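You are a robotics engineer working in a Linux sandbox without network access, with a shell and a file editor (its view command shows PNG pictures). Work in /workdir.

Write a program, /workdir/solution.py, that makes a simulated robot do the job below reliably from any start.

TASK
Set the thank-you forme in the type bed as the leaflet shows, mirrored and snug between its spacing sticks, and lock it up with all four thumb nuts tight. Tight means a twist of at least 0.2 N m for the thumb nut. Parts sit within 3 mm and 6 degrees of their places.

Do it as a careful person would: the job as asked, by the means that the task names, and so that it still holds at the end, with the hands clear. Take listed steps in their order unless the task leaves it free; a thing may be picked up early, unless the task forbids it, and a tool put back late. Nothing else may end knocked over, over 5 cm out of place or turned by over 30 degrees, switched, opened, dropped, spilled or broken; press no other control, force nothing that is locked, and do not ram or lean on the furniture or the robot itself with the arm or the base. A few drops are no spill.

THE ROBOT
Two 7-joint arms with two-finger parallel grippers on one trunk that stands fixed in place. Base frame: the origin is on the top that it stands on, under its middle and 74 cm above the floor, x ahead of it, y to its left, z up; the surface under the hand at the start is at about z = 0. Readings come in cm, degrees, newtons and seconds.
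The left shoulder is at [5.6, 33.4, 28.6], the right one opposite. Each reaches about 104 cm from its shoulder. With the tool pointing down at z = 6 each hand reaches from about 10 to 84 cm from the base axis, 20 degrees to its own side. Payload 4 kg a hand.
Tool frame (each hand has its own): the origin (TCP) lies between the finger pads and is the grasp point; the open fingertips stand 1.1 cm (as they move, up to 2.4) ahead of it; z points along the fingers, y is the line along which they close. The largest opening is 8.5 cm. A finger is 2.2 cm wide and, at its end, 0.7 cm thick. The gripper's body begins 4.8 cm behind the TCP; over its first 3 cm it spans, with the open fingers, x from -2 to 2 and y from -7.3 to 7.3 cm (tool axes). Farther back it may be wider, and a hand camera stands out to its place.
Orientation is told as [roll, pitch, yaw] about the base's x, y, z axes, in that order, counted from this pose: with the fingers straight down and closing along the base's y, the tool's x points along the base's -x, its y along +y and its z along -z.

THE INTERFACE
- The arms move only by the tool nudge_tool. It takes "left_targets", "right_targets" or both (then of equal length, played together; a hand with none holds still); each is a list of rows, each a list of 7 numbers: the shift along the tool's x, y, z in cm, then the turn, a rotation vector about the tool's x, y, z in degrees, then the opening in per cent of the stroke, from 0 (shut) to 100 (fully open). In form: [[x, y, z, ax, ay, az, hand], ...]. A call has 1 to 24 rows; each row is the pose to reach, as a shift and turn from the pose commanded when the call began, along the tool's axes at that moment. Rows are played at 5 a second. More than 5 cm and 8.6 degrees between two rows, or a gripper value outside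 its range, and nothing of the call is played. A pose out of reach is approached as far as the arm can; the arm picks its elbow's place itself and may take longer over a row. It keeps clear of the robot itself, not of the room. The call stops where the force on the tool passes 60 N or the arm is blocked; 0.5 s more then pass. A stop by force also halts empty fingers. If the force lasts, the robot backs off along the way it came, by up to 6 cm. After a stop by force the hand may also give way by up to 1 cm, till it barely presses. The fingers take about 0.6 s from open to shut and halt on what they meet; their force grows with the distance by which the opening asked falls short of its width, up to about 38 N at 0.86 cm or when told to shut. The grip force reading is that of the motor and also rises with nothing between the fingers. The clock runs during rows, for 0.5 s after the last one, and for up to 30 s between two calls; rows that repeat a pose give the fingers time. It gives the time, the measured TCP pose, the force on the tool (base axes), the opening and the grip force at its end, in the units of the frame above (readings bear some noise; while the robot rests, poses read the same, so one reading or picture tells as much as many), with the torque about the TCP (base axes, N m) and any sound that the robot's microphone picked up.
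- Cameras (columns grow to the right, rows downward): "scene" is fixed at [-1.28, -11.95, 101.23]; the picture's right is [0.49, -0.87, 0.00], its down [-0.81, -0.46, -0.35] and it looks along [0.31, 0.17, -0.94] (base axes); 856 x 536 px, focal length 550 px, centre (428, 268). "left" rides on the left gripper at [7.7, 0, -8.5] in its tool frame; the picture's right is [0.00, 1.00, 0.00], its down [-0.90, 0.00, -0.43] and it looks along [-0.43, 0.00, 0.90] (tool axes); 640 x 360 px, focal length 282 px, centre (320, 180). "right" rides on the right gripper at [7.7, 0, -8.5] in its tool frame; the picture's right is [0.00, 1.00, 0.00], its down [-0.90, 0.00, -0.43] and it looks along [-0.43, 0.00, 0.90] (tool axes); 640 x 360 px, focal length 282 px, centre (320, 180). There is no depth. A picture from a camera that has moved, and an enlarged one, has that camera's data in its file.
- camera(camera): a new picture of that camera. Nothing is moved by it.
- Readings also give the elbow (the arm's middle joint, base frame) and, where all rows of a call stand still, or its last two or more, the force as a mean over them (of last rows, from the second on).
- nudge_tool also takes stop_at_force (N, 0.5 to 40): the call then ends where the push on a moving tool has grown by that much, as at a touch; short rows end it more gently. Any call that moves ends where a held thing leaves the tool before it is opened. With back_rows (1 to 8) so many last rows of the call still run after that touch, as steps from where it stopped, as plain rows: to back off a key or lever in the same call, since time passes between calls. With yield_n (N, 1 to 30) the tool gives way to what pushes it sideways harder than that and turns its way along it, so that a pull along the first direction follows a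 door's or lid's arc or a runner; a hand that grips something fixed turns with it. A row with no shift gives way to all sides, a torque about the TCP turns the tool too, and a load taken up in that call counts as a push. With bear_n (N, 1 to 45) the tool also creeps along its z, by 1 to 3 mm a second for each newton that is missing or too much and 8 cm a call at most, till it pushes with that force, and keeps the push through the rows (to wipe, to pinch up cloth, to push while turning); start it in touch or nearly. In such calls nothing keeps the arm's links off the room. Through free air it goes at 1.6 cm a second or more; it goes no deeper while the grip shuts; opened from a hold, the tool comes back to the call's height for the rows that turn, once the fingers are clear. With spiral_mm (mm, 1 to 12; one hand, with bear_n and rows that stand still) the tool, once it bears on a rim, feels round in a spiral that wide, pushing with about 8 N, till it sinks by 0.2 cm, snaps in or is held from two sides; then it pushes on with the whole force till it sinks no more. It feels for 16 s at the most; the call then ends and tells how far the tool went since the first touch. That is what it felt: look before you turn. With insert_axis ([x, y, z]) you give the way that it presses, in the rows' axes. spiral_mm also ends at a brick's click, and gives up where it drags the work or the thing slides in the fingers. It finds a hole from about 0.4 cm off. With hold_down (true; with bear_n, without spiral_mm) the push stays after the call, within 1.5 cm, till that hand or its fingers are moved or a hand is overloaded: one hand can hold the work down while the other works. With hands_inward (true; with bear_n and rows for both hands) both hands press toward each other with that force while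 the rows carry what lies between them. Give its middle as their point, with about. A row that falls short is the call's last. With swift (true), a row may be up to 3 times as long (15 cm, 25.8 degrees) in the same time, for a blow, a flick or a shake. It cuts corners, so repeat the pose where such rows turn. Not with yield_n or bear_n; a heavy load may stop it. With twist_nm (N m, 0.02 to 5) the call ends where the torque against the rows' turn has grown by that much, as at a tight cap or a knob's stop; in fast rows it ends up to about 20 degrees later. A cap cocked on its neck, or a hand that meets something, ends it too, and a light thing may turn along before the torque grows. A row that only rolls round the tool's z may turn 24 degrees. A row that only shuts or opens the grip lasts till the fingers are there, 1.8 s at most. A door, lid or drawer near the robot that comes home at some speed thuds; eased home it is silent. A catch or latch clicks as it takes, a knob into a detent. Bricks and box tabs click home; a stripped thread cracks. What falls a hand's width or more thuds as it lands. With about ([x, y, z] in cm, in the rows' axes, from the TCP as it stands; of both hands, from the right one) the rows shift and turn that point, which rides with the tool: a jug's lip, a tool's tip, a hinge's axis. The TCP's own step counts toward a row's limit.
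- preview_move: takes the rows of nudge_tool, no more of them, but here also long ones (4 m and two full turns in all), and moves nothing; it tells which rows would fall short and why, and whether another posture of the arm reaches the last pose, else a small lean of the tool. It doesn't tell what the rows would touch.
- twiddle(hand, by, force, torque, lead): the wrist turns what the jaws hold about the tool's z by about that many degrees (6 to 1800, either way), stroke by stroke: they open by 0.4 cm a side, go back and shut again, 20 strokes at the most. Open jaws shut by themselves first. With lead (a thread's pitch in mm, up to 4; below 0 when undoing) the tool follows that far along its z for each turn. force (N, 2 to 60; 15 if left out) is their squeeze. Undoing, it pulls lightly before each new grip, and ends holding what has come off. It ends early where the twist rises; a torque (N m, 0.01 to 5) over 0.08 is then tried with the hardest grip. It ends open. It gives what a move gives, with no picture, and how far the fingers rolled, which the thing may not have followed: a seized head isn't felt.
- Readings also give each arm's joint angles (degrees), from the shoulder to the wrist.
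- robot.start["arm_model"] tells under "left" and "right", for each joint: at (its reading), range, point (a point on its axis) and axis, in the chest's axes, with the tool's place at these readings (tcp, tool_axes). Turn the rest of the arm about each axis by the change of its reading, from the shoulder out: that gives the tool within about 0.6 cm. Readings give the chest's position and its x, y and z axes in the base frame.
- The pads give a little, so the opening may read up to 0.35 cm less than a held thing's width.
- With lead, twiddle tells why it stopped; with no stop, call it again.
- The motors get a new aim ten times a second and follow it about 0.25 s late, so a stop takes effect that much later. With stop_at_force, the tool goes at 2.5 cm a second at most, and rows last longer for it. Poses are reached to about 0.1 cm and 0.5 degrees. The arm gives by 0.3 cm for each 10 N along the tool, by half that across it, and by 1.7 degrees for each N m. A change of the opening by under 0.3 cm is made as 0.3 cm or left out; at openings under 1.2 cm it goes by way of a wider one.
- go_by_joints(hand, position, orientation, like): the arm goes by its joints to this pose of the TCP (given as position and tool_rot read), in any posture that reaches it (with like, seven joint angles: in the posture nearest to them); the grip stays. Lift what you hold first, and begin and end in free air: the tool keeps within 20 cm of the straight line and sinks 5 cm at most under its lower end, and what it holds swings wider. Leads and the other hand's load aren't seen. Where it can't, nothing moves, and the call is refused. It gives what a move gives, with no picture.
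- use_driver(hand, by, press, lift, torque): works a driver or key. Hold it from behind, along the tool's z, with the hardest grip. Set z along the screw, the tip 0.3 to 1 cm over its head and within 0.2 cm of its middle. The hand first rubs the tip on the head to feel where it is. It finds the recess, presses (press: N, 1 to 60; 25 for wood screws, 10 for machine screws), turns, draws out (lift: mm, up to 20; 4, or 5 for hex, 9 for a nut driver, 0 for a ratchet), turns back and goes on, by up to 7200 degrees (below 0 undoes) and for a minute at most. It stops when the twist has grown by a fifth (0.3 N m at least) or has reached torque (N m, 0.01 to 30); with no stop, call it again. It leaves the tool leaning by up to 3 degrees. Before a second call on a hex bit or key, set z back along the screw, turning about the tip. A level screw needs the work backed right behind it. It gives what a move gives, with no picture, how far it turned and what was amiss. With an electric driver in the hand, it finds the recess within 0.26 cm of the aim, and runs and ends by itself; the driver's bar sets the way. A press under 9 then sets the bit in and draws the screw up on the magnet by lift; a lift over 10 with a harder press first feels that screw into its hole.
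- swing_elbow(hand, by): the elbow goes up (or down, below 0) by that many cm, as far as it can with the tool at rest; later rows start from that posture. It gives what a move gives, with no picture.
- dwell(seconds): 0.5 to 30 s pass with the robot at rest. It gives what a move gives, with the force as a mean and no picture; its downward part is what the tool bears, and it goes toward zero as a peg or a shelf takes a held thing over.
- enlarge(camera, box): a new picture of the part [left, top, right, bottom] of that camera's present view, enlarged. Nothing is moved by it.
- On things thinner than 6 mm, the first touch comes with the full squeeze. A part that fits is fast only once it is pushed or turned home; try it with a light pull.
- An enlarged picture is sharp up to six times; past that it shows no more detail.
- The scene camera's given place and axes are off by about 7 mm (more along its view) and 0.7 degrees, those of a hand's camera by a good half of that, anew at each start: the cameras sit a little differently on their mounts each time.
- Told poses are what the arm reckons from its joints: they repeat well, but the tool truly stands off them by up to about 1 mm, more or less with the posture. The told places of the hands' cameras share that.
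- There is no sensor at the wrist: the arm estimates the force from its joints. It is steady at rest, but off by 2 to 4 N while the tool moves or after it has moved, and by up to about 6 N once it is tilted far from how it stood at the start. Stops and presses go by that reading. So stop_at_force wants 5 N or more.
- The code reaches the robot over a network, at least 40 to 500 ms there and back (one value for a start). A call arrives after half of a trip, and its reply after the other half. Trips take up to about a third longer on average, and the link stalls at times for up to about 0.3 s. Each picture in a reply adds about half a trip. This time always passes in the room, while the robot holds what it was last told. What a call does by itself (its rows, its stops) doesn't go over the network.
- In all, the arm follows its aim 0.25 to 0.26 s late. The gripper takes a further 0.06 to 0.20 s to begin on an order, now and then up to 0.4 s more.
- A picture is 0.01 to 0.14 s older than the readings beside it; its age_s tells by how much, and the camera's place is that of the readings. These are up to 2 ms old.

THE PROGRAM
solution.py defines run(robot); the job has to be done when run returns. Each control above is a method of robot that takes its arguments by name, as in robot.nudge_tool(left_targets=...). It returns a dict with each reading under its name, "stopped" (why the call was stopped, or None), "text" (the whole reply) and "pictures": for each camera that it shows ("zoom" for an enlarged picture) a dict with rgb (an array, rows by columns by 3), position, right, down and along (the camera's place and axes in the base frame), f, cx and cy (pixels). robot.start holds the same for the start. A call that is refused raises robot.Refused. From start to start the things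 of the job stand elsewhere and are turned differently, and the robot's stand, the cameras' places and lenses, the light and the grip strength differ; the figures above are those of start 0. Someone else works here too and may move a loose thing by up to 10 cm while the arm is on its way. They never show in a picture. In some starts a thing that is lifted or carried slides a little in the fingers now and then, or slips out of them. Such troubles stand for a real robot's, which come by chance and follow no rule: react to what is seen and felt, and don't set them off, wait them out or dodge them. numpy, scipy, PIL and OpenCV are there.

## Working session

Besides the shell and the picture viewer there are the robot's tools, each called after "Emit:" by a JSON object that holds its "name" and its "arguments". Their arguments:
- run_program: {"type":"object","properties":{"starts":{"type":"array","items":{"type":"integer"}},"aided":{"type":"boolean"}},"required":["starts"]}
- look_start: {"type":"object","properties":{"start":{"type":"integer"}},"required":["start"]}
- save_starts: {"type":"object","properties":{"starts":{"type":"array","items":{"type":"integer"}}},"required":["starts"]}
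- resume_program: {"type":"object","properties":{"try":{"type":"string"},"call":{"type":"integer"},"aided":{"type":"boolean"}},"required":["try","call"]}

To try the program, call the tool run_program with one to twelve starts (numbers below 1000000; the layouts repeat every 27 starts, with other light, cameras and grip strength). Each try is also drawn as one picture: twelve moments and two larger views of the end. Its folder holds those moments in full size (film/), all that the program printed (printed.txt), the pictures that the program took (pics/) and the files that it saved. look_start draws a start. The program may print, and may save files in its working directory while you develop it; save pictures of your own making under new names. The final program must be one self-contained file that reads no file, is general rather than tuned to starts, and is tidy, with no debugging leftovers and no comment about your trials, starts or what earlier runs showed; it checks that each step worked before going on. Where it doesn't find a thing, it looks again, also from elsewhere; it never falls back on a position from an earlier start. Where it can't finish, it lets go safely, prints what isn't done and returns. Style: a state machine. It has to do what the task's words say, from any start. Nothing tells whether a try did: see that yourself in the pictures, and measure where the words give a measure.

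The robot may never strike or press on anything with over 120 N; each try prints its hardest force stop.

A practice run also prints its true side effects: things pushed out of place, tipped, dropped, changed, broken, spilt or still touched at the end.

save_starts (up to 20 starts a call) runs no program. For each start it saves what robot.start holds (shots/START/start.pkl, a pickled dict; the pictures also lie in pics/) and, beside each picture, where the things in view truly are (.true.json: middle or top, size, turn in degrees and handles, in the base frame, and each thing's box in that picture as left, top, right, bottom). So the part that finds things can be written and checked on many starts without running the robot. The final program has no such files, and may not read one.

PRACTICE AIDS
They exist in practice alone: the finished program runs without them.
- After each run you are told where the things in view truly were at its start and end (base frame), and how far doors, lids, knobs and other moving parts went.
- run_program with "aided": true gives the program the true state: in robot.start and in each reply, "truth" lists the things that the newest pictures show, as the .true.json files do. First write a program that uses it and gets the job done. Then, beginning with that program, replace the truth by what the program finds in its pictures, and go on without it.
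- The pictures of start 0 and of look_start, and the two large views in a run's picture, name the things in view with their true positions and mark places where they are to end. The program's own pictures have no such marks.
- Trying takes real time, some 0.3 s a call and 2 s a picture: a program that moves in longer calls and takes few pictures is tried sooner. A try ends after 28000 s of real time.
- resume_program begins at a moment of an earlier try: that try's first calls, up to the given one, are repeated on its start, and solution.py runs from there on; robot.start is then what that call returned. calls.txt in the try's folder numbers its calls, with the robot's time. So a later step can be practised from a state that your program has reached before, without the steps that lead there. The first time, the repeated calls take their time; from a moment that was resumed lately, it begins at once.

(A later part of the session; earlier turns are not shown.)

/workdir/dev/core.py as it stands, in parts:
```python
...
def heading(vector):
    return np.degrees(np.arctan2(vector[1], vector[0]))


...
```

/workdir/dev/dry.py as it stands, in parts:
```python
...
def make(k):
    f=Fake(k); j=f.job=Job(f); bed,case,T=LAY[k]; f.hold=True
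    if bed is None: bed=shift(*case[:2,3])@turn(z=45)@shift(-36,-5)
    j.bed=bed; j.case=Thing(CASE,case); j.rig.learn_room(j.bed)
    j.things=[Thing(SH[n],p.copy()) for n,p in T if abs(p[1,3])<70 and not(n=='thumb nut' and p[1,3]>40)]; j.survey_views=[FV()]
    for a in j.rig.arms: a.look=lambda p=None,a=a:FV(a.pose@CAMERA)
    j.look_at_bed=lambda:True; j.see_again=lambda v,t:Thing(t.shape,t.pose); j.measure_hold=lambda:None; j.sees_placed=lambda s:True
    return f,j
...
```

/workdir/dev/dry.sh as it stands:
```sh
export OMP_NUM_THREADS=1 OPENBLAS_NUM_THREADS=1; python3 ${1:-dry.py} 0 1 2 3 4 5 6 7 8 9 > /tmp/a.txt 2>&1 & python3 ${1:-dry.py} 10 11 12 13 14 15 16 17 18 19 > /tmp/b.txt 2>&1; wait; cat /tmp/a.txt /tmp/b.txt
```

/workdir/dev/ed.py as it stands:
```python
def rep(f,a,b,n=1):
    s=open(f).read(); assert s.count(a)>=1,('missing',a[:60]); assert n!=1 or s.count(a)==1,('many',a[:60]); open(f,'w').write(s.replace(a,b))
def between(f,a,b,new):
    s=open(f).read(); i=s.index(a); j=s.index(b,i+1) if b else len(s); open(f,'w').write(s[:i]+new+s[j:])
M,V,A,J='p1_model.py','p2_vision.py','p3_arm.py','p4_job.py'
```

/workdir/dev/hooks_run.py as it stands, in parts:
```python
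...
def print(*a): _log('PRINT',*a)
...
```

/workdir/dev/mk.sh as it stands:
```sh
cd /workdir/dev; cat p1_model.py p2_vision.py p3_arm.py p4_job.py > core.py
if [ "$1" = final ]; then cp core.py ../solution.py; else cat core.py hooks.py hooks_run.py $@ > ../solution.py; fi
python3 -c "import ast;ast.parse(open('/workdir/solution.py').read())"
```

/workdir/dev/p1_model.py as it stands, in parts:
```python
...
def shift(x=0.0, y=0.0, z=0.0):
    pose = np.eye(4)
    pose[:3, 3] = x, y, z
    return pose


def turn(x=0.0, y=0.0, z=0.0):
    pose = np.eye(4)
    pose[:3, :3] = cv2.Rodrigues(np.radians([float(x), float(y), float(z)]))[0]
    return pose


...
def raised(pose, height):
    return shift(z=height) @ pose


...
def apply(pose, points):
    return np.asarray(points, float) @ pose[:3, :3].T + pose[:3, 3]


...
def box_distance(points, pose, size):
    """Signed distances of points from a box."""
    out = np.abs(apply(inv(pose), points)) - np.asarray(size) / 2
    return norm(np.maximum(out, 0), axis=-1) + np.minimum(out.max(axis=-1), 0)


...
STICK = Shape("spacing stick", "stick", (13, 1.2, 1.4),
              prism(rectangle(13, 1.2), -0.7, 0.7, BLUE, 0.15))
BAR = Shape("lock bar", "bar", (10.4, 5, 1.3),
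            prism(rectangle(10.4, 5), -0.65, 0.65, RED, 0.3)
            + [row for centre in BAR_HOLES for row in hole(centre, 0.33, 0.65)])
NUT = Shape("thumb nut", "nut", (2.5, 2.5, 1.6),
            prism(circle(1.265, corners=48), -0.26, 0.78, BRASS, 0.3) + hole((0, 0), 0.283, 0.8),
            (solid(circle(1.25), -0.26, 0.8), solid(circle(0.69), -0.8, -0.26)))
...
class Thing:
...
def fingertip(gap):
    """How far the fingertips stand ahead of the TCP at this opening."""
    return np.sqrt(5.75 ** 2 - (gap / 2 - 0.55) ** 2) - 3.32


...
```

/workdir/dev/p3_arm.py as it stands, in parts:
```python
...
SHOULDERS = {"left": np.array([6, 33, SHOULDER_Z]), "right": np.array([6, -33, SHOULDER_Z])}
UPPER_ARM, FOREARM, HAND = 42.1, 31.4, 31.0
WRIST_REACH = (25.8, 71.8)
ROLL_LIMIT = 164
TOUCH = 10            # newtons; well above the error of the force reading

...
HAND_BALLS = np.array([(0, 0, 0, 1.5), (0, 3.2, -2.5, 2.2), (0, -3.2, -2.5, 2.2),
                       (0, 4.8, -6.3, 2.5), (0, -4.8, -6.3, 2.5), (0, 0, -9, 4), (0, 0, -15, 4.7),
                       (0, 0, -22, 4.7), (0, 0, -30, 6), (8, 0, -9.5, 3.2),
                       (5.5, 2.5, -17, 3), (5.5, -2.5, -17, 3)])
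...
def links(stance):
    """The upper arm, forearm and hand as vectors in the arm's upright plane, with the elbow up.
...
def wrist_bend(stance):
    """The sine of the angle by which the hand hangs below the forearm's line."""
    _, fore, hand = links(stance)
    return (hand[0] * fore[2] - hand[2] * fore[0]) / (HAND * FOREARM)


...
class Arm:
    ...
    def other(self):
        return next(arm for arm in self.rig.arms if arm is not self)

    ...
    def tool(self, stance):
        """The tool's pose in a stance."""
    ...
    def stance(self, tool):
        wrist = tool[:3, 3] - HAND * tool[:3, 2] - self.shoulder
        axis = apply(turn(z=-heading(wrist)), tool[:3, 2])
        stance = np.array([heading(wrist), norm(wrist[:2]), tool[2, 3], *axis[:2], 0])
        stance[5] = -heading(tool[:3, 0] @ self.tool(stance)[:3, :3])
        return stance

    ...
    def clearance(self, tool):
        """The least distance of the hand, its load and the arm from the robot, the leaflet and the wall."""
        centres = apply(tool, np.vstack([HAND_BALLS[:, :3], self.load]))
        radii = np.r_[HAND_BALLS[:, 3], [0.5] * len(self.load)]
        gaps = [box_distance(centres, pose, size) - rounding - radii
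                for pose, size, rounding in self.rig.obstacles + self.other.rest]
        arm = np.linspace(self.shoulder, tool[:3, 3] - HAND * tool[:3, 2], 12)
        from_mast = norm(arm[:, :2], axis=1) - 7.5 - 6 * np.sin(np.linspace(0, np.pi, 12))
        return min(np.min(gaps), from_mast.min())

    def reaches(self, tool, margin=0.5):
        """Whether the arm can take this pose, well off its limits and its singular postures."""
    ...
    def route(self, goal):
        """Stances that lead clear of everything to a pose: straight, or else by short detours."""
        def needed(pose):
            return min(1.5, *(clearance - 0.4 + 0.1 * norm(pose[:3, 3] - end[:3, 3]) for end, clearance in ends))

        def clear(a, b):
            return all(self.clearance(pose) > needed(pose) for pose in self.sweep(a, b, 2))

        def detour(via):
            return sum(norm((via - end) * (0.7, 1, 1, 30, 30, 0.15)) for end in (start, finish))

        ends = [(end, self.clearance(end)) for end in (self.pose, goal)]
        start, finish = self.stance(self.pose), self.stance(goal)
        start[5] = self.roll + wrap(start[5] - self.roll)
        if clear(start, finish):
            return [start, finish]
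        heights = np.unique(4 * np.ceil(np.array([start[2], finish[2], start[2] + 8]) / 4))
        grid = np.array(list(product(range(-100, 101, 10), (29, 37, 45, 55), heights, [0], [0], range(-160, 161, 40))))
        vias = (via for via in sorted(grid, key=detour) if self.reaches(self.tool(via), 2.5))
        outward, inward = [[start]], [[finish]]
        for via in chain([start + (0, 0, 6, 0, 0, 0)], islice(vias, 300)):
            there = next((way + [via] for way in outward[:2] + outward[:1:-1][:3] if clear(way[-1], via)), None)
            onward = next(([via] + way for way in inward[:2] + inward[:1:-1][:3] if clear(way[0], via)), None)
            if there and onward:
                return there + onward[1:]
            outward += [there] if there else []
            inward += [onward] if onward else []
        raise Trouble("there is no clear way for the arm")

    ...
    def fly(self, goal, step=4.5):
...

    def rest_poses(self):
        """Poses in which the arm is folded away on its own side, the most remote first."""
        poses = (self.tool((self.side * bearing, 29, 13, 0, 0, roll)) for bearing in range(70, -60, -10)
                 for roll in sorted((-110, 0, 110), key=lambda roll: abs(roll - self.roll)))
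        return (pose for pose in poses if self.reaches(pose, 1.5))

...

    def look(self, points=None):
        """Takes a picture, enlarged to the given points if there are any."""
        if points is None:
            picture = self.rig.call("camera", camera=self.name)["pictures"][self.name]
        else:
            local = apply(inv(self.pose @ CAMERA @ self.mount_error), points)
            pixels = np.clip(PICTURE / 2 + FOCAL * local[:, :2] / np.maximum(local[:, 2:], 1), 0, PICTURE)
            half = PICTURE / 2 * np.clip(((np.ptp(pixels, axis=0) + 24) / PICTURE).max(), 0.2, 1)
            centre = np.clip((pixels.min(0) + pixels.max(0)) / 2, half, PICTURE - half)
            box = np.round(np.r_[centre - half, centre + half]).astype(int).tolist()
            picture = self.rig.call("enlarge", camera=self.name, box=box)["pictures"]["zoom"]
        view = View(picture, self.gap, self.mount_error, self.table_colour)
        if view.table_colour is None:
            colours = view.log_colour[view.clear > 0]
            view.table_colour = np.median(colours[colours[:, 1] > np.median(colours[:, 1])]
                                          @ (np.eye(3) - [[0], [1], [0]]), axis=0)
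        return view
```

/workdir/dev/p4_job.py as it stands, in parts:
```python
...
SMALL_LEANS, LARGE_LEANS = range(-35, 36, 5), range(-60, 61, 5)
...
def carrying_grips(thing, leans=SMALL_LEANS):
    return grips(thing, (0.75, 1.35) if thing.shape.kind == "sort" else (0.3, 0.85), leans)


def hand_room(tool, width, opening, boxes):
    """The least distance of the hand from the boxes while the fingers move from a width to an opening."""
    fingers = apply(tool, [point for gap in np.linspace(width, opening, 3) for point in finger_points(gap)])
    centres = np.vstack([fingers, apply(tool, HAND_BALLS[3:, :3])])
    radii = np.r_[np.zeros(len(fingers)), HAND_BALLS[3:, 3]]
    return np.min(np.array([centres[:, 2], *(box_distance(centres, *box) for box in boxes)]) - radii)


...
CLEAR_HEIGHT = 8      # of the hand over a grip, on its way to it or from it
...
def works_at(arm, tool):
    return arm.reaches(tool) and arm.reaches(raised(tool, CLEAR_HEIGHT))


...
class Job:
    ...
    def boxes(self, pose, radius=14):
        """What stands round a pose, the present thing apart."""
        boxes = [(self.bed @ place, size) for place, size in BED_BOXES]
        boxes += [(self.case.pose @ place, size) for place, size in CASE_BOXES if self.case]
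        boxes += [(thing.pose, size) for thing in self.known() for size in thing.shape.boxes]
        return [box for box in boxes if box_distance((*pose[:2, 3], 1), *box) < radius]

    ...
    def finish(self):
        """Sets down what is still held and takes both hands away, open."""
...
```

```bash
cd /workdir/dev && cat > e.py <<'EOF'
from ed import *
rep(A,'''        heights = np.unique(4 * np.ceil(np.array([start[2], finish[2], start[2] + 8]) / 4))
        grid = np.array(list(product(range(-100, 101, 10), (29, 37, 45, 55), heights, [0], [0], range(-160, 161, 40))))
''','''        heights = np.unique(np.ceil([start[2], finish[2], start[2] + 8, REST_HEIGHT]) // 2 * 2 + 1)
        grid = np.array(list(product(range(-100, 101, 10), (29, 37, 45, 55), heights, [0], [0],
                                     range(-160, 161, 40))))
''')
rep(A,'''TOUCH = 10 ''','''REST_HEIGHT = 13
TOUCH = 10 ''')
between(A,'    def rest_poses(self):','    def look(self','''    def rest_pose(self):
        """The pose in which the arm is folded up and swung as far to its own side as there is room."""
        rolls, found = sorted((-110, 0, 110), key=lambda roll: abs(roll - self.roll)), []
        for bearing in range(-50, 71, 10):
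            poses = [self.tool((self.side * bearing, 29, REST_HEIGHT, 0, 0, roll)) for roll in rolls]
            free = [pose for pose in poses if self.reaches(pose, 1.5)]
            if found and not free:
                break
            found = free
        return found[0] if found else self.pose

    def reserve_rest(self):
        """Marks the room that the arm takes when it is parked, for the other arm to keep out of."""
        bearing = self.stance(self.rest_pose())[0]
        self.rest = [(shift(*self.shoulder) @ turn(z=bearing) @ shift(16), (32, 0, 100), 7)]

    def park(self):
        self.fly(self.rest_pose())
        self.parked = True

''')
EOF
python3 e.py && sh mk.sh && time sh dry.sh
```

```text
0 [6, 6] rows 3027 minc 0.2 up 0.21 t23 park [16.0, -60.0] N:r5 art:r15 ick:r5
1 [6, 6] rows 2647 minc 0.7 up 0.12 t33 park [35.0, -33.0] survey [-7. -1.] no camera ca ick:l0(0.6) ick:l10 NOPLAN foot lock bar [ 9. 20.  1.] nut:r20>20 NOPLAN thumb nut 4 [2. 8. 1.]
2 [6, 6] rows 2871 minc 0.8 up 0.12 t23 park [35.0, -33.0] survey [-4.  3.] no camera ca NOPLAN foot lock bar [  4. -10.   1.] nut:l35>35
3 [6, 6] rows 2903 minc 1.0 up 0.20 t23 park [35.0, -28.0] survey [-3. 10.] no camera ca ick:l25 NOPLAN spacing stick 3 [12. 19.  1.] bar:l25>25 nut:l30>30 nut:l10>10 nut:l15>15
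4 [6, 6] rows 3480 minc 0.5 up 0.12 t19 park [16.0, -60.0] N:r10 art:l5 art:l25 ick:l5 bar:r20>20 nut:r35>35
5 [6, 6] rows 3066 minc 1.3 up 0.12 t20 park [35.0, -33.0] survey [0. 6.] no camera ca bar:l10>10 nut:l5>5
6 [6, 6] rows 3063 minc 0.0 up 0.12 t25 park [33.0, -43.0] survey [ 0. -1.] no camera ca ick:l15 bar:r0>0 nut:l10>10
7 [6, 6] rows 2906 minc 0.2 up 0.11 t22 park [35.0, -33.0] ick:r5 H:l15 ick:l25 Y:l5 art:l5 ick:l15 nut:r15>15
8 [6, 6] rows 3237 minc 1.1 up 0.12 t23 park [16.0, -60.0] art:r5 ick:r10 NOPLAN foot lock bar [  0. -15.   1.] nut:r20>20
9 [6, 6] rows 2715 minc 0.6 up 0.16 t16 park [33.0, -43.0] ick:r5 H:l15 art:l5 Y:l5 ick:l5
10 [6, 6] rows 2875 minc -2.1 up 0.21 t21 park [35.0, -28.0] survey [ 1. 11.] no camera ca ick:r5 H:l5 ick:l35 art:l5 art:l5 ick:l10 bar:r10>10 nut:l15>15
11 [6, 6] rows 2555 minc 1.8 up 0.20 t39 park [29.0, 29.0] survey [ 2. 24.] no camera ca survey [-12.   8.] no camera ca ick:l20 art:l10 Y:l5 TROUBLE push_stick spacing stick 3 no hand reaches there
12 [6, 6] rows 3155 minc -5.0 up 0.12 t22 park [33.0, -23.0] survey [-6.  8.] no camera ca ick:l25 bar:r30>30 bar:r10>10 nut:l15>15
13 [6, 6] rows 3184 minc 0.5 up 0.12 t19 park [16.0, -60.0] art:r5 art:r10 ick:r30 nut:r25>25
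14 [6, 6] rows 2872 minc 0.6 up 0.12 t26 park [35.0, -33.0] survey [-4.  3.] no camera ca ick:r10 ick:l30
15 [6, 6] rows 2978 minc -0.8 up 0.12 t23 park [33.0, -23.0] survey [ 5. 26.] no camera ca survey [-9. 10.] no camera ca ick:r15 ick:r15 bar:l15>15 nut:l35>35 TROUBLE tighten thumb nut 3 no hand reaches there
16 [6, 6] rows 2900 minc 0.6 up 0.12 t19 park [16.0, -60.0] N:l5 nut:l15>15
17 [6, 6] rows 3332 minc 0.6 up 0.12 t24 park [16.0, -60.0] N:r10 ick:r15 nut:r15>15 nut:r35>35
18 [6, 6] rows 2968 minc 0.6 up 0.20 t19 park [16.0, -60.0] T:r5 nut:l15>15
19 [6, 6] rows 3090 minc -1.5 up 0.12 t22 park [16.0, -60.0] T:r5 N:r5 K:r5 art:r15 ick:r5 bar:r0>0 nut:r25>25
real	3m56.445s
user	7m40.934s
sys	0m0.129s
```

```bash
cd /workdir && for s in 1 2 3; do echo == $s; grep -E "^ plan|PRINT|^STATE choose" runs/012_start$s/log.txt | grep -A1 -E "bar|nut|stick 3" | grep -E "plan|PRINT" | cut -c1-150; done; cd dev; python3 -c "
import pickle,numpy as np
from core import *
L=pickle.load(open('lay.pkl','rb'))
for k in range(20):
    bed,case,T=L[k]
    print(k,None if bed is None else (bed[:2,3].round(),round(heading(bed[:,0]))),'case',case[:2,3].round(),' '.join('%s(%d,%d,%d)'%(n[-3:],*p[:2,3].round(),heading(p[:,0])) for n,p in T if n in('lock bar','thumb nut','spacing stick')))
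"
```

```text
== 1
 plan right put_down cost 0 w1.2 open 2.6 (13.93 10.80 2.73 y44.2 t0.0) -> (34.23 19.41 1.68 y45.3 t0.0)
 plan right lay_bar cost 0 w5.0 open 6.4 (21.51 27.76 2.78 y100.3 t0.0) -> (44.81 21.69 3.47 y-44.9 t0.0)
 plan right lay_bar cost 0 w5.0 open 6.4 (8.83 20.15 2.79 y38.8 t0.0) -> (32.87 20.73 2.56 y45.1 t0.0)
 plan right start_nut cost 0 w2.5 open 3.9 (20.78 -2.97 2.84 y76.0 t0.0) -> (47.91 20.29 3.12 y15.0 t0.0)
 plan right start_nut cost 0 w2.5 open 3.9 (15.61 -5.99 2.84 y6.8 t0.0) -> (43.36 24.79 3.08 y75.1 t0.0)
 plan right put_down cost 20 w2.5 open 3.9 (3.00 8.62 2.82 y34.9 t20.0) -> (18.00 3.00 0.80 y154.9 t0.0)
 plan right start_nut cost 0 w2.5 open 3.9 (18.00 3.00 2.84 y64.9 t0.0) -> (34.27 23.84 3.09 y165.0 t0.0)
 plan right put_down cost 20 w2.5 open 3.9 (10.43 -2.65 2.82 y1.7 t20.0) -> (15.00 0.00 0.80 y-178.3 t0.0)
 plan right start_nut cost 0 w2.5 open 3.9 (15.00 -0.00 2.84 y1.7 t0.0) -> (29.78 19.37 3.13 y-105.1 t0.0)
PRINT The forme is set and locked up.
== 2
 plan left put_down cost 0 w1.2 open 2.6 (15.04 8.31 2.73 y34.8 t0.0) -> (37.65 23.02 1.72 y45.2 t0.0)
 plan left lay_bar cost 0 w5.0 open 6.4 (30.32 4.90 2.79 y-58.8 t0.0) -> (48.27 25.19 3.47 y-44.9 t0.0)
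 plan right put_down cost 25 w5.0 open 6.4 (2.78 -11.15 2.45 y-131.1 t10.0) -> (15.00 -12.00 0.65 y93.9 t0.0)
 plan left lay_bar cost 0 w5.0 open 6.4 (15.00 -12.00 2.79 y-86.1 t0.0) -> (36.45 24.17 2.60 y45.1 t0.0)
 plan left start_nut cost 0 w2.5 open 3.9 (26.19 -2.38 2.84 y-55.7 t0.0) -> (51.39 23.82 3.10 y75.1 t0.0)
 plan left start_nut cost 0 w2.5 open 3.9 (12.67 -1.33 2.84 y-9.5 t0.0) -> (46.86 28.29 3.07 y105.1 t0.0)
 plan right put_down cost 20 w2.5 open 3.9 (2.26 11.69 2.82 y27.0 t20.0) -> (12.00 15.00 0.80 y177.0 t0.0)
 plan right start_nut cost 0 w2.5 open 3.9 (12.00 15.00 2.84 y87.0 t0.0) -> (37.77 27.33 3.09 y165.2 t0.0)
PRINT carry: stopped in row 5 (right hand): the held thing left the tool; the commanded pose is now the measured one
 plan right start_nut cost 0 w2.5 open 3.9 (23.22 -10.87 2.84 y62.6 t0.0) -> (37.77 27.33 3.09 y75.2 t0.0)
 plan left put_down cost 35 w2.5 open 3.0 (50.02 31.05 2.79 y-120.7 t35.0) -> (36.00 36.00 0.80 y89.3 t0.0)
 plan left put_down cost 25 w2.5 open 3.9 (54.87 26.17 2.83 y55.1 t25.0) -> (36.00 36.00 0.80 y130.1 t0.0)
PRINT Not done: thumb nut 4.
== 3
 plan right put_down cost 5 w1.2 open 2.6 (11.67 19.13 2.72 y43.8 t5.0) -> (37.65 30.08 1.68 y45.1 t0.0)
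 plan left put_down cost 25 w5.0 open 6.4 (21.84 39.36 2.56 y-23.5 t25.0) -> (30.00 45.00 0.65 y156.5 t0.0)
 plan left lay_bar cost 0 w5.0 open 6.4 (30.00 45.00 2.79 y156.5 t0.0) -> (48.31 32.28 3.46 y-44.9 t0.0)
 plan left lay_bar cost 0 w5.0 open 6.4 (18.24 -10.41 2.79 y162.8 t0.0) -> (36.49 31.21 2.59 y45.1 t0.0)
 plan left start_nut cost 0 w2.5 open 3.9 (32.03 8.09 2.84 y-57.7 t0.0) -> (51.45 30.86 3.09 y-165.0 t0.0)
 plan right put_down cost 10 w2.5 open 3.9 (5.85 18.99 2.74 y165.5 t10.0) -> (21.00 12.00 0.80 y0.5 t0.0)
 plan right put_down cost 10 w2.5 open 3.9 (5.73 19.05 2.74 y153.3 t10.0) -> (21.00 12.00 0.80 y-71.7 t0.0)
 plan left start_nut cost 0 w2.5 open 3.9 (21.00 12.00 2.84 y-41.7 t0.0) -> (46.86 35.41 3.10 y-15.0 t0.0)
PRINT pick: stopped in row 4 (right hand): the arm was blocked (upper arm on something outside); the commanded pose is now the measured one
 plan right put_down cost 0 w2.5 open 3.9 (21.20 12.95 2.69 y80.8 t0.0) -> (21.00 12.00 0.80 y80.8 t0.0)
 plan left start_nut cost 0 w2.5 open 3.9 (21.00 12.00 2.84 y-69.2 t0.0) -> (46.86 35.41 3.10 y165.0 t0.0)
 plan right put_down cost 15 w2.5 open 3.9 (6.81 11.07 2.79 y48.0 t15.0) -> (15.00 9.00 0.80 y78.0 t0.0)
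 plan left start_nut cost 0 w2.5 open 3.9 (15.00 9.00 2.84 y-72.0 t0.0) -> (37.88 34.36 3.08 y165.0 t0.0)
 plan left put_down cost 20 w2.5 open 3.9 (9.97 5.74 2.82 y22.6 t20.0) -> (15.00 6.00 0.80 y-67.4 t0.0)
 plan left start_nut cost 0 w2.5 open 3.9 (15.00 6.00 2.84 y-7.4 t0.0) -> (33.34 29.90 3.11 y-74.8 t0.0)
PRINT The forme is set and locked up.
0 (array([47., -4.]), 90) case [33. 34.] ick(22,-14,65) ick(30,-19,102) ick(39,-15,75) bar(50,-10,-3) bar(51,-23,-120) nut(21,-23,106) nut(36,-37,0) nut(34,-31,0) nut(41,-26,0)
1 (array([38.,  7.]), 45) case [57. 39.] ick(14,11,44) ick(15,8,45) ick(28,-4,-117) bar(22,28,-80) bar(9,20,38) nut(2,8,8) nut(11,-4,0) nut(17,-7,0) nut(22,-4,0) nut(75,113,0) nut(80,112,0) nut(91,96,0) nut(95,91,0) nut(124,70,0)
2 (array([41., 10.]), 45) case [57. 49.] ick(22,24,77) ick(15,8,35) ick(22,8,43) bar(30,5,-59) bar(4,-10,49) nut(2,11,59) nut(24,-10,0) nut(26,-2,34) nut(13,-1,110)
3 (array([41., 17.]), 45) case [62. 51.] ick(12,19,44) ick(16,17,56) ick(28,13,63) bar(21,40,156) bar(18,-10,163) nut(5,19,45) nut(7,11,0) nut(10,6,0) nut(32,8,152)
4 (array([42., -9.]), 90) case [29. 32.] ick(19,-21,97) ick(25,-23,99) ick(33,-19,-55) bar(9,-18,74) bar(55,-39,-172) nut(31,-41,82) nut(16,-32,59) nut(15,-30,0) nut(39,-22,0) nut(30,-31,0) nut(29,-39,0) nut(42,-24,0) nut(32,-33,88)
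5 (array([45., 14.]), 45) case [61. 52.] ick(21,21,59) ick(21,14,45) ick(27,12,44) bar(29,32,51) bar(19,-15,-32) nut(27,5,56) nut(-5,46,0) nut(12,11,0) nut(26,8,0) nut(16,3,0) nut(25,-5,0) nut(26,-8,0)
6 (array([45.,  7.]), 45) case [56. 47.] ick(18,17,74) ick(24,12,29) ick(30,5,-122) bar(26,31,-105) bar(37,-6,85) nut(9,10,45) nut(14,-8,0) nut(24,-8,0) nut(22,0,0) nut(107,98,0)
7 (array([48., 18.]), 45) case [70. 46.] ick(24,26,52) ick(25,19,49) ick(30,14,49) bar(42,12,110) bar(37,-3,-146) nut(17,26,51) nut(20,10,0) nut(29,0,0) nut(24,-4,0)
8 (array([41., -9.]), 90) case [34. 31.] ick(13,-12,83) ick(23,-19,97) ick(28,-25,100) bar(38,-19,49) bar(0,-15,-60) nut(22,-36,128) nut(37,-43,0) nut(-2,95,0) nut(46,-33,0) nut(33,-34,0)
9 (array([52., 14.]), 45) case [70. 44.] ick(28,30,20) ick(30,21,46) ick(30,12,24) bar(45,9,-28) bar(42,-1,128) nut(18,7,-24) nut(34,7,0) nut(24,6,0) nut(28,0,0) nut(34,5,0) nut(28,-3,0)
10 None case [67. 48.] ick(20,30,83) ick(20,14,13) ick(24,7,52) bar(40,6,172) bar(27,-19,-140) nut(11,0,92) nut(31,4,0) nut(13,7,0)
11 None case [55. 44.] ick(17,18,5) ick(17,6,26) ick(24,3,54) bar(30,-3,24) bar(6,-18,-42) nut(8,-8,-36) nut(17,-13,0) nut(14,-16,0)
12 None case [60. 45.] ick(18,24,170) ick(23,13,62) ick(25,3,49) bar(36,-2,160) bar(8,-10,64) nut(7,13,11) nut(25,-5,0) nut(19,-11,0) nut(33,-15,0)
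13 (array([42., -9.]), 90) case [29. 26.] ick(17,-27,70) ick(25,-21,94) ick(31,-19,107) bar(40,-19,74) bar(16,-8,57) nut(18,-39,122) nut(35,-39,0) nut(42,-34,0) nut(38,-28,0) nut(13,98,0)
14 (array([41., 10.]), 44) case [53. 52.] ick(16,29,22) ick(17,20,55) ick(21,13,49) bar(35,2,-135) bar(33,37,115) nut(12,-8,50) nut(7,7,0) nut(24,-1,0)
15 (array([36., 17.]), 45) case [53. 54.] ick(14,22,39) ick(13,14,44) ick(24,11,47) bar(24,38,29) bar(26,-4,-131) nut(17,3,24) nut(6,9,0) nut(15,7,0)
16 (array([47., -4.]), 90) case [37. 33.] ick(25,-14,107) ick(31,-13,89) ick(34,-17,85) bar(21,1,14) bar(44,-16,-157) nut(19,-28,119) nut(34,-35,0) nut(35,-31,0) nut(42,-25,0) nut(41,105,0)
17 (array([42., -8.]), 90) case [37. 33.] ick(18,-18,54) ick(25,-27,86) ick(31,-21,107) bar(41,-19,49) bar(54,-34,169) nut(15,-35,121) nut(27,-37,0) nut(37,-39,0) nut(41,-28,0)
18 (array([46., -4.]), 90) case [38. 34.] ick(20,-17,119) ick(40,-14,105) ick(34,-17,101) bar(47,-16,98) bar(39,-45,-109) nut(18,-33,-21) nut(29,-33,0) nut(39,-31,0) nut(51,-27,0)
19 (array([46., -3.]), 91) case [34. 34.] ick(15,-12,95) ick(23,-13,62) ick(31,-22,84) bar(51,-15,-140) bar(58,-26,1) nut(18,-26,-72) nut(44,-27,0) nut(49,-27,0)
```

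```bash
cd /workdir && ls runs/012_start3; sed -n 100,103p runs/012_start3/calls.txt | cut -c1-400; grep -n -B12 -A8 "arm was blocked" runs/012_start3/log.txt | cut -c1-200 | head -50
```

```text
calls.txt
film
film.png
log.txt
pics
printed.txt
snap.pkl
solution.py
views.pkl
100 149.7 s nudge_tool
101 151.3 s nudge_tool
102 153.2 s nudge_tool
103 157.2 s nudge_tool
922-   #475 look right f812
923-  fit measure_hold thumb nut [-0.06, -0.04, -0.13, 0.01, -47.54, -0.0] q0.60
924- hold False thumb nut (20.93 11.72 5.40 y-61.3 t47.7) q0.00 ~thumb n d(-0.17 -0.28 0.10) y-31 tilt1
925-STATE put_down thumb nut 2 #475 real 1019
926-   #476 nudge r n16 {'stop_at_force': 6} [20.7,10.79,3.02] [-0.1,48.4,-101.8] [-1.4,-0.3,-1.4] 2.48 q [-33 145 -67  36] t1028  
927-    H [0.05, 0.09, 2.04] tilt 38 at [21.1, 12.3, 1.7] F 34.2
928-   #477 nudge r n3  [20.7,10.78,2.98] [-0.2,48.3,-101.8] [-1.3,-0.4,-1.0] 3.15 q [-32 145 -66  36] t1030  
929-   #478 nudge r n7  [20.77,10.7,11.02] [0.0,48.2,-101.6] [-2.4,-1.1,-2.6] 3.15 q [-87 145 -79  87] t1033  
930-STATE choose thumb nut 2 #478 real 1025
931- plan left start_nut cost 0 w2.5 open 3.9 (21.00 12.00 2.84 y-41.7 t0.0) -> (46.86 35.41 3.10 y-15.0 t0.0)
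932-STATE pick thumb nut 2 #478 real 1025
933-   #479 swing r n0 {'by': 30} [20.74,10.74,10.98] [0.0,48.2,-101.6] [-3.5,-1.2,-1.0] 3.15 q [-69 145 -62  68] t1034  
934:   #480 nudge r n13  [23.66,3.72,13.02] [-10.8,36.0,-119.8] [-1.5,-1.6,0.4] 3.15 q [-76 143 -39  72] t1036 stopped in row 4 (right hand): the arm was blocked (upper arm on something outside); the 
935:PRINT pick: stopped in row 4 (right hand): the arm was blocked (upper arm on something outside); the commanded pose is now the measured one
936-STATE recover thumb nut 2 #480 real 1027
937-   #481 nudge l n3  [15.92,60.21,19.92] [0.0,0.2,139.9] [-0.6,0.1,0.9] 3.99 q [ -3 122  52 110] t1037  {'stops so far': 1}
938-   #482 nudge l n3  [15.92,60.21,19.92] [0.0,0.2,139.9] [-0.6,0.1,0.9] 8.48 q [ -3 122  52 110] t1039  {'stops so far': 1}
939-STATE search thumb nut 2 #482 real 1028
940-   #483 swing r n0 {'by': 30} [23.61,3.77,12.97] [-10.7,35.9,-119.7] [-1.3,-1.5,0.2] 3.15 q [-32 144 -19   4] t1042  {'stops so far': 1}
941-   #484 nudge r n10  [33.29,-23.09,19.94] [-0.1,0.0,-159.9] [-2.0,2.3,2.7] 3.15 q [-48 121  52 -10] t1045  {'stops so far': 1}
942-   #485 nudge l n9  [15.31,61.58,20.13] [4.2,11.3,90.4] [-0.9,1.1,0.7] 8.48 q [ -8 111  66 159] t1047  {'stops so far': 1}
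943-   #486 look left f305
```

```bash
cd /workdir/dev && cat > why.py <<'EOF'
from dry import *
from collections import Counter
def why(arm,tool,margin=.5):
    wrist = tool[:3, 3] - HAND * tool[:3, 2] - arm.shoulder
    if tool[2,2]>-.35: return 'lean'
    if norm(wrist)<=WRIST_REACH[0]: return 'near'
    if norm(wrist)>=WRIST_REACH[1]: return 'far'
    st=arm.stance(tool); upper, fore, hand = map(unit, links(st))
    if abs(st[0])>=115: return 'bearing'
    if upper[0]<=.2: return 'upper'
    if hand@fore<=-.3: return 'fold'
    if not wrist_bend(st)>.5+.4*hand[2]: return 'bend'
    if abs(st[5])>=ROLL_LIMIT: return 'roll'
    centres = apply(tool, HAND_BALLS[:, :3]); radii=HAND_BALLS[:,3]
    for i,(pose,size,r) in enumerate(arm.rig.obstacles+arm.other.rest):
        if (box_distance(centres,pose,size)-r-radii).min()<=margin: return ['mast','foot','bracket','colL','colR','leaflet','wall','rest'][i]
    if arm.clearance(tool)<=margin: return 'armmast%d'%arm.clearance(tool)
    return 'OK'
def show(k,xy):
    f,j=make(k); t=min(j.things,key=lambda t:norm(t.pose[:2,3]-xy)); j.thing=t; print(k,t.shape.name,t.pose[:2,3].round(1),heading(t.pose[:,0]).round())
    for arm in j.rig.arms:
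        c={}
        for g in carrying_grips(t,range(-50,51,5)):
            tool=g.tool(t.pose); w=why(arm,tool)
            if w=='OK': w='up-'+why(arm,raised(tool,CLEAR_HEIGHT))
            if w=='up-OK' and hand_room(tool,g.width,g.width+.64,j.boxes(t.pose))<.05: w='room'
            c.setdefault(w,set()).add(round(np.degrees(np.arccos(min(1,-tool[2,2])))))
        print('  ',arm.name,{k:(min(v),max(v)) for k,v in c.items()})
if __name__=='__main__':
  for k,xy in [(1,(9,20)),(1,(2,8)),(2,(4,-10)),(3,(12,19)),(8,(0,-15)),(11,(8,-8))]: show(k,xy)
EOF
python3 why.py
```

```text
1 lock bar [ 8.7 20.3] 38.0
   left {'bearing': (30, 50), 'near': (0, 50), 'roll': (50, 50), 'colL': (50, 50)}
   right {'bend': (35, 50), 'bearing': (45, 50), 'armmast-9': (25, 30), 'armmast-11': (20, 30), 'armmast-7': (5, 30), 'rest': (0, 25), 'armmast-10': (15, 20), 'armmast-8': (10, 15), 'colL': (0, 45), 'armmast-6': (0, 0), 'far': (45, 50), 'fold': (50, 50)}
1 thumb nut [2.3 8.3] 8.0
   left {'near': (0, 50), 'mast': (0, 50), 'roll': (0, 50), 'bearing': (15, 50), 'foot': (30, 50), 'bracket': (35, 50), 'room': (50, 50)}
   right {'colL': (25, 50), 'fold': (50, 50), 'rest': (25, 25), 'armmast-10': (20, 40), 'armmast-9': (5, 45), 'armmast-8': (5, 50), 'foot': (5, 45), 'mast': (0, 40), 'bend': (15, 50), 'near': (30, 50), 'roll': (0, 50), 'armmast-11': (20, 25), 'bearing': (25, 50), 'bracket': (5, 50), 'up-OK': (45, 50), 'room': (50, 50), 'armmast-2': (25, 25), 'armmast-1': (25, 30), 'armmast0': (35, 40), 'armmast-3': (20, 20), 'armmast-4': (15, 15), 'armmast-6': (10, 20), 'armmast-7': (5, 15)}
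2 lock bar [ 4.2 -9.5] 49.0
   left {'armmast-9': (5, 50), 'armmast-10': (10, 50), 'armmast-8': (0, 50), 'foot': (0, 40), 'armmast-11': (20, 25), 'armmast-12': (15, 20), 'mast': (0, 15), 'armmast-6': (5, 5), 'bend': (20, 50), 'bracket': (0, 10)}
   right {'near': (0, 50), 'mast': (0, 50), 'foot': (15, 50), 'roll': (25, 50)}
3 spacing stick [11.9 19.3] 44.0
   left {'mast': (25, 50), 'near': (0, 50), 'roll': (25, 50), 'room': (50, 50)}
   right {'bend': (30, 50), 'armmast-8': (20, 25), 'armmast-7': (15, 25), 'mast': (25, 25), 'armmast-6': (10, 20), 'armmast-5': (5, 15), 'armmast-4': (0, 10), 'rest': (0, 45), 'armmast-3': (0, 5), 'armmast-2': (5, 10), 'armmast-1': (15, 15), 'armmast0': (20, 25), 'far': (40, 50)}
8 lock bar [  0.  -15.4] -61.0
   left {'bearing': (30, 50), 'bend': (25, 35), 'mast': (5, 20), 'armmast-10': (5, 15), 'armmast-11': (0, 10), 'armmast-9': (0, 10), 'rest': (5, 15), 'colR': (0, 50), 'fold': (45, 50), 'far': (50, 50)}
   right {'mast': (10, 50), 'near': (0, 50), 'roll': (10, 50)}
11 thumb nut [ 7.7 -8.4] -36.0
   left {'bend': (15, 50), 'foot': (0, 50), 'bracket': (0, 40), 'armmast-4': (0, 5), 'armmast-5': (5, 10), 'armmast-6': (5, 15), 'armmast-7': (10, 10), 'armmast-8': (15, 15), 'armmast-10': (20, 30), 'armmast-9': (20, 20), 'armmast-11': (25, 50), 'rest': (20, 50), 'armmast-12': (50, 50), 'near': (30, 50), 'roll': (0, 50), 'fold': (50, 50), 'colR': (25, 50), 'armmast-3': (5, 15), 'mast': (0, 35), 'armmast-2': (5, 10), 'bearing': (35, 50), 'armmast0': (15, 20), 'armmast-1': (10, 15), 'up-OK': (15, 50), 'leaflet': (45, 50), 'room': (45, 50)}
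   right {'foot': (5, 50), 'bracket': (5, 50), 'near': (0, 50), 'roll': (5, 50), 'mast': (5, 50), 'bearing': (25, 50), 'up-OK': (15, 45), 'leaflet': (45, 50), 'room': (45, 50)}
```

```bash
cd /workdir/dev && grep -n -A3 "^ROBOT_BOXES\|^WRIST_REACH" old12/p3_arm.py | cut -c1-160; grep -n -A10 "def clearance" old12/p3_arm.py | cut -c1-160; python3 -c "
import pickle
s=pickle.load(open('/workdir/shots/0/start.pkl','rb'))
m=s['arm_model']['right']
print(m.keys() if isinstance(m,dict) else type(m))
print(m)
" | cut -c1-900; ls /workdir/runs/012_start2/film | head -20
```

```text
5:WRIST_REACH = (25.8, 71.8)
6-ROLL_MARGIN = 14
7-
8-# Balls that cover the hand, in the tool's frame: x, y, z, radius.
--
14:ROBOT_BOXES = [(shift(), (0, 0, 200), 3), (shift(), (0, 0, 8), 5.3), (shift(-1.5, 0, 9), (18, 5.5, 3), 0),
15-               *((shift(*shoulder[:2]), (0, 0, 60), 5.5) for shoulder in SHOULDERS.values())]
16-# The room that the leaflet on its stand and the wall behind it may take, in the bed's frame.
17-ROOM_BOXES = [(shift(10, -9) @ turn(x=31) @ shift(0, -5, 15), (54, 10, 31), 0),
84:    def clearance(self, tool):
85-        """The least distance of the hand and forearm from the robot, the leaflet and the wall."""
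86-        forearm = np.linspace(self.shoulder, apply(tool, WRIST), 8)[3:] + (0, 0, 8)
87-        centres = np.vstack([apply(tool, HAND_BALLS[:, :3]), forearm])
88-        radii = np.r_[HAND_BALLS[:, 3], [4.5] * len(forearm)]
89-        gaps = [box_distance(centres, pose, size) - rounding
90-                for pose, size, rounding in self.rig.obstacles]
91-        return np.min(np.array(gaps) - radii)
92-
93-    def reaches(self, tool):
94-        stretch = norm(apply(tool, WRIST) - self.shoulder)
dict_keys(['at', 'range', 'point', 'axis', 'slides', 'tcp', 'tool_axes'])
{'at': [1.55, 21.53, -38.39, 83.62, 13.42, 79.53, 139.49], 'range': [[-175.0, 175.0], [-126.0, 126.0], [-175.0, 175.0], [2.0, 145.0], [-175.0, 175.0], [-117.0, 117.0], [-175.0, 175.0]], 'point': [[6.0, -33.0, -12.83], [6.01, -33.54, 0.0], [13.75, -33.97, 19.57], [21.09, -33.27, 39.29], [36.3, -19.49, 35.63], [44.22, -12.72, 33.7], [44.2, -12.72, 16.95]], 'axis': [[0.0, 0.0, 1.0], [-0.0271, 0.9996, 0.0], [-0.3668, -0.0099, -0.9302], [-0.5987, 0.7679, 0.2279], [-0.7484, -0.6376, 0.1825], [-0.6485, 0.7612, -0.0002], [0.0004, 0.0007, 1.0]], 'slides': [False, False, False, False, False, False, False], 'tcp': [44.19, -12.73, 2.75], 'tool_axes': [[-1.0, 0.0014, 0.0004], [0.0014, 1.0, -0.0007], [-0.0004, -0.0007, -1.0]]}
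00_0s.png
01_53s.png
02_92s.png
03_148s.png
04_239s.png
05_373s.png
06_518s.png
07_715s.png
08_887s.png
09_1126s.png
10_1356s.png
11_1778s.png
```

```bash
cd /workdir/dev && cat > e.py <<'EOF'
from ed import *
rep(A,"- 7.5 - 6 * np.sin(np.linspace(0, np.pi, 12))","- 7.5 - 2 * np.sin(np.linspace(0, np.pi, 12))")
EOF
python3 e.py && sh mk.sh && cat > mc1.py <<'EOF'
from why import *
f,j=make(5); j.things=[]; rng=np.random.default_rng(1)
def ok(t,leans,tilts,offs):
    for g in carrying_grips(t,leans):
        if g.cost>=15: continue
        for tl in tilts:
          for o in offs:
            tip=shift(z=fingertip(g.width)); tool=shift(*(t.pose[:3,0]*o))@g.tool(t.pose)@tip@turn(x=tl)@inv(tip)
            if any(works_at(a,tool) for a in j.rig.arms): return True
    return False
for sh,tl in ((BAR,8),(STICK,15),(NUT,10)):
    res=[]
    for n in range(40):
        while 1:
            p=shift(rng.uniform(0,16),rng.uniform(-22,24),sh.size[2]/2)@turn(z=rng.uniform(0,360))
            if norm(apply(p,sh.body)[:,:2],axis=1).min()>7 and min(norm(apply(p,sh.body)[:,:2]-s[:2],axis=1).min() for s in SHOULDERS.values())>9: break
        t=Thing(sh,p); r=0
        for r,a in enumerate([(SMALL_LEANS,[0],[0]),(range(-50,51,5),[0],[0]),(range(-50,51,5),[tl,-tl],[0]),None]):
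            if a and ok(t,*a): break
        res.append(r)
        if r==3: print('  none',p[:2,3].round(),heading(p[:,0]).round()%180)
    print(sh.name,np.bincount(res,minlength=4))
EOF
time python3 mc1.py
```

```text
  none [ 2. 16.] 66.0
  none [  2. -13.] 102.0
lock bar [36  0  2  2]
spacing stick [30  1  9  0]
thumb nut [40  0  0  0]
real	0m9.087s
user	0m9.251s
sys	0m0.032s
```

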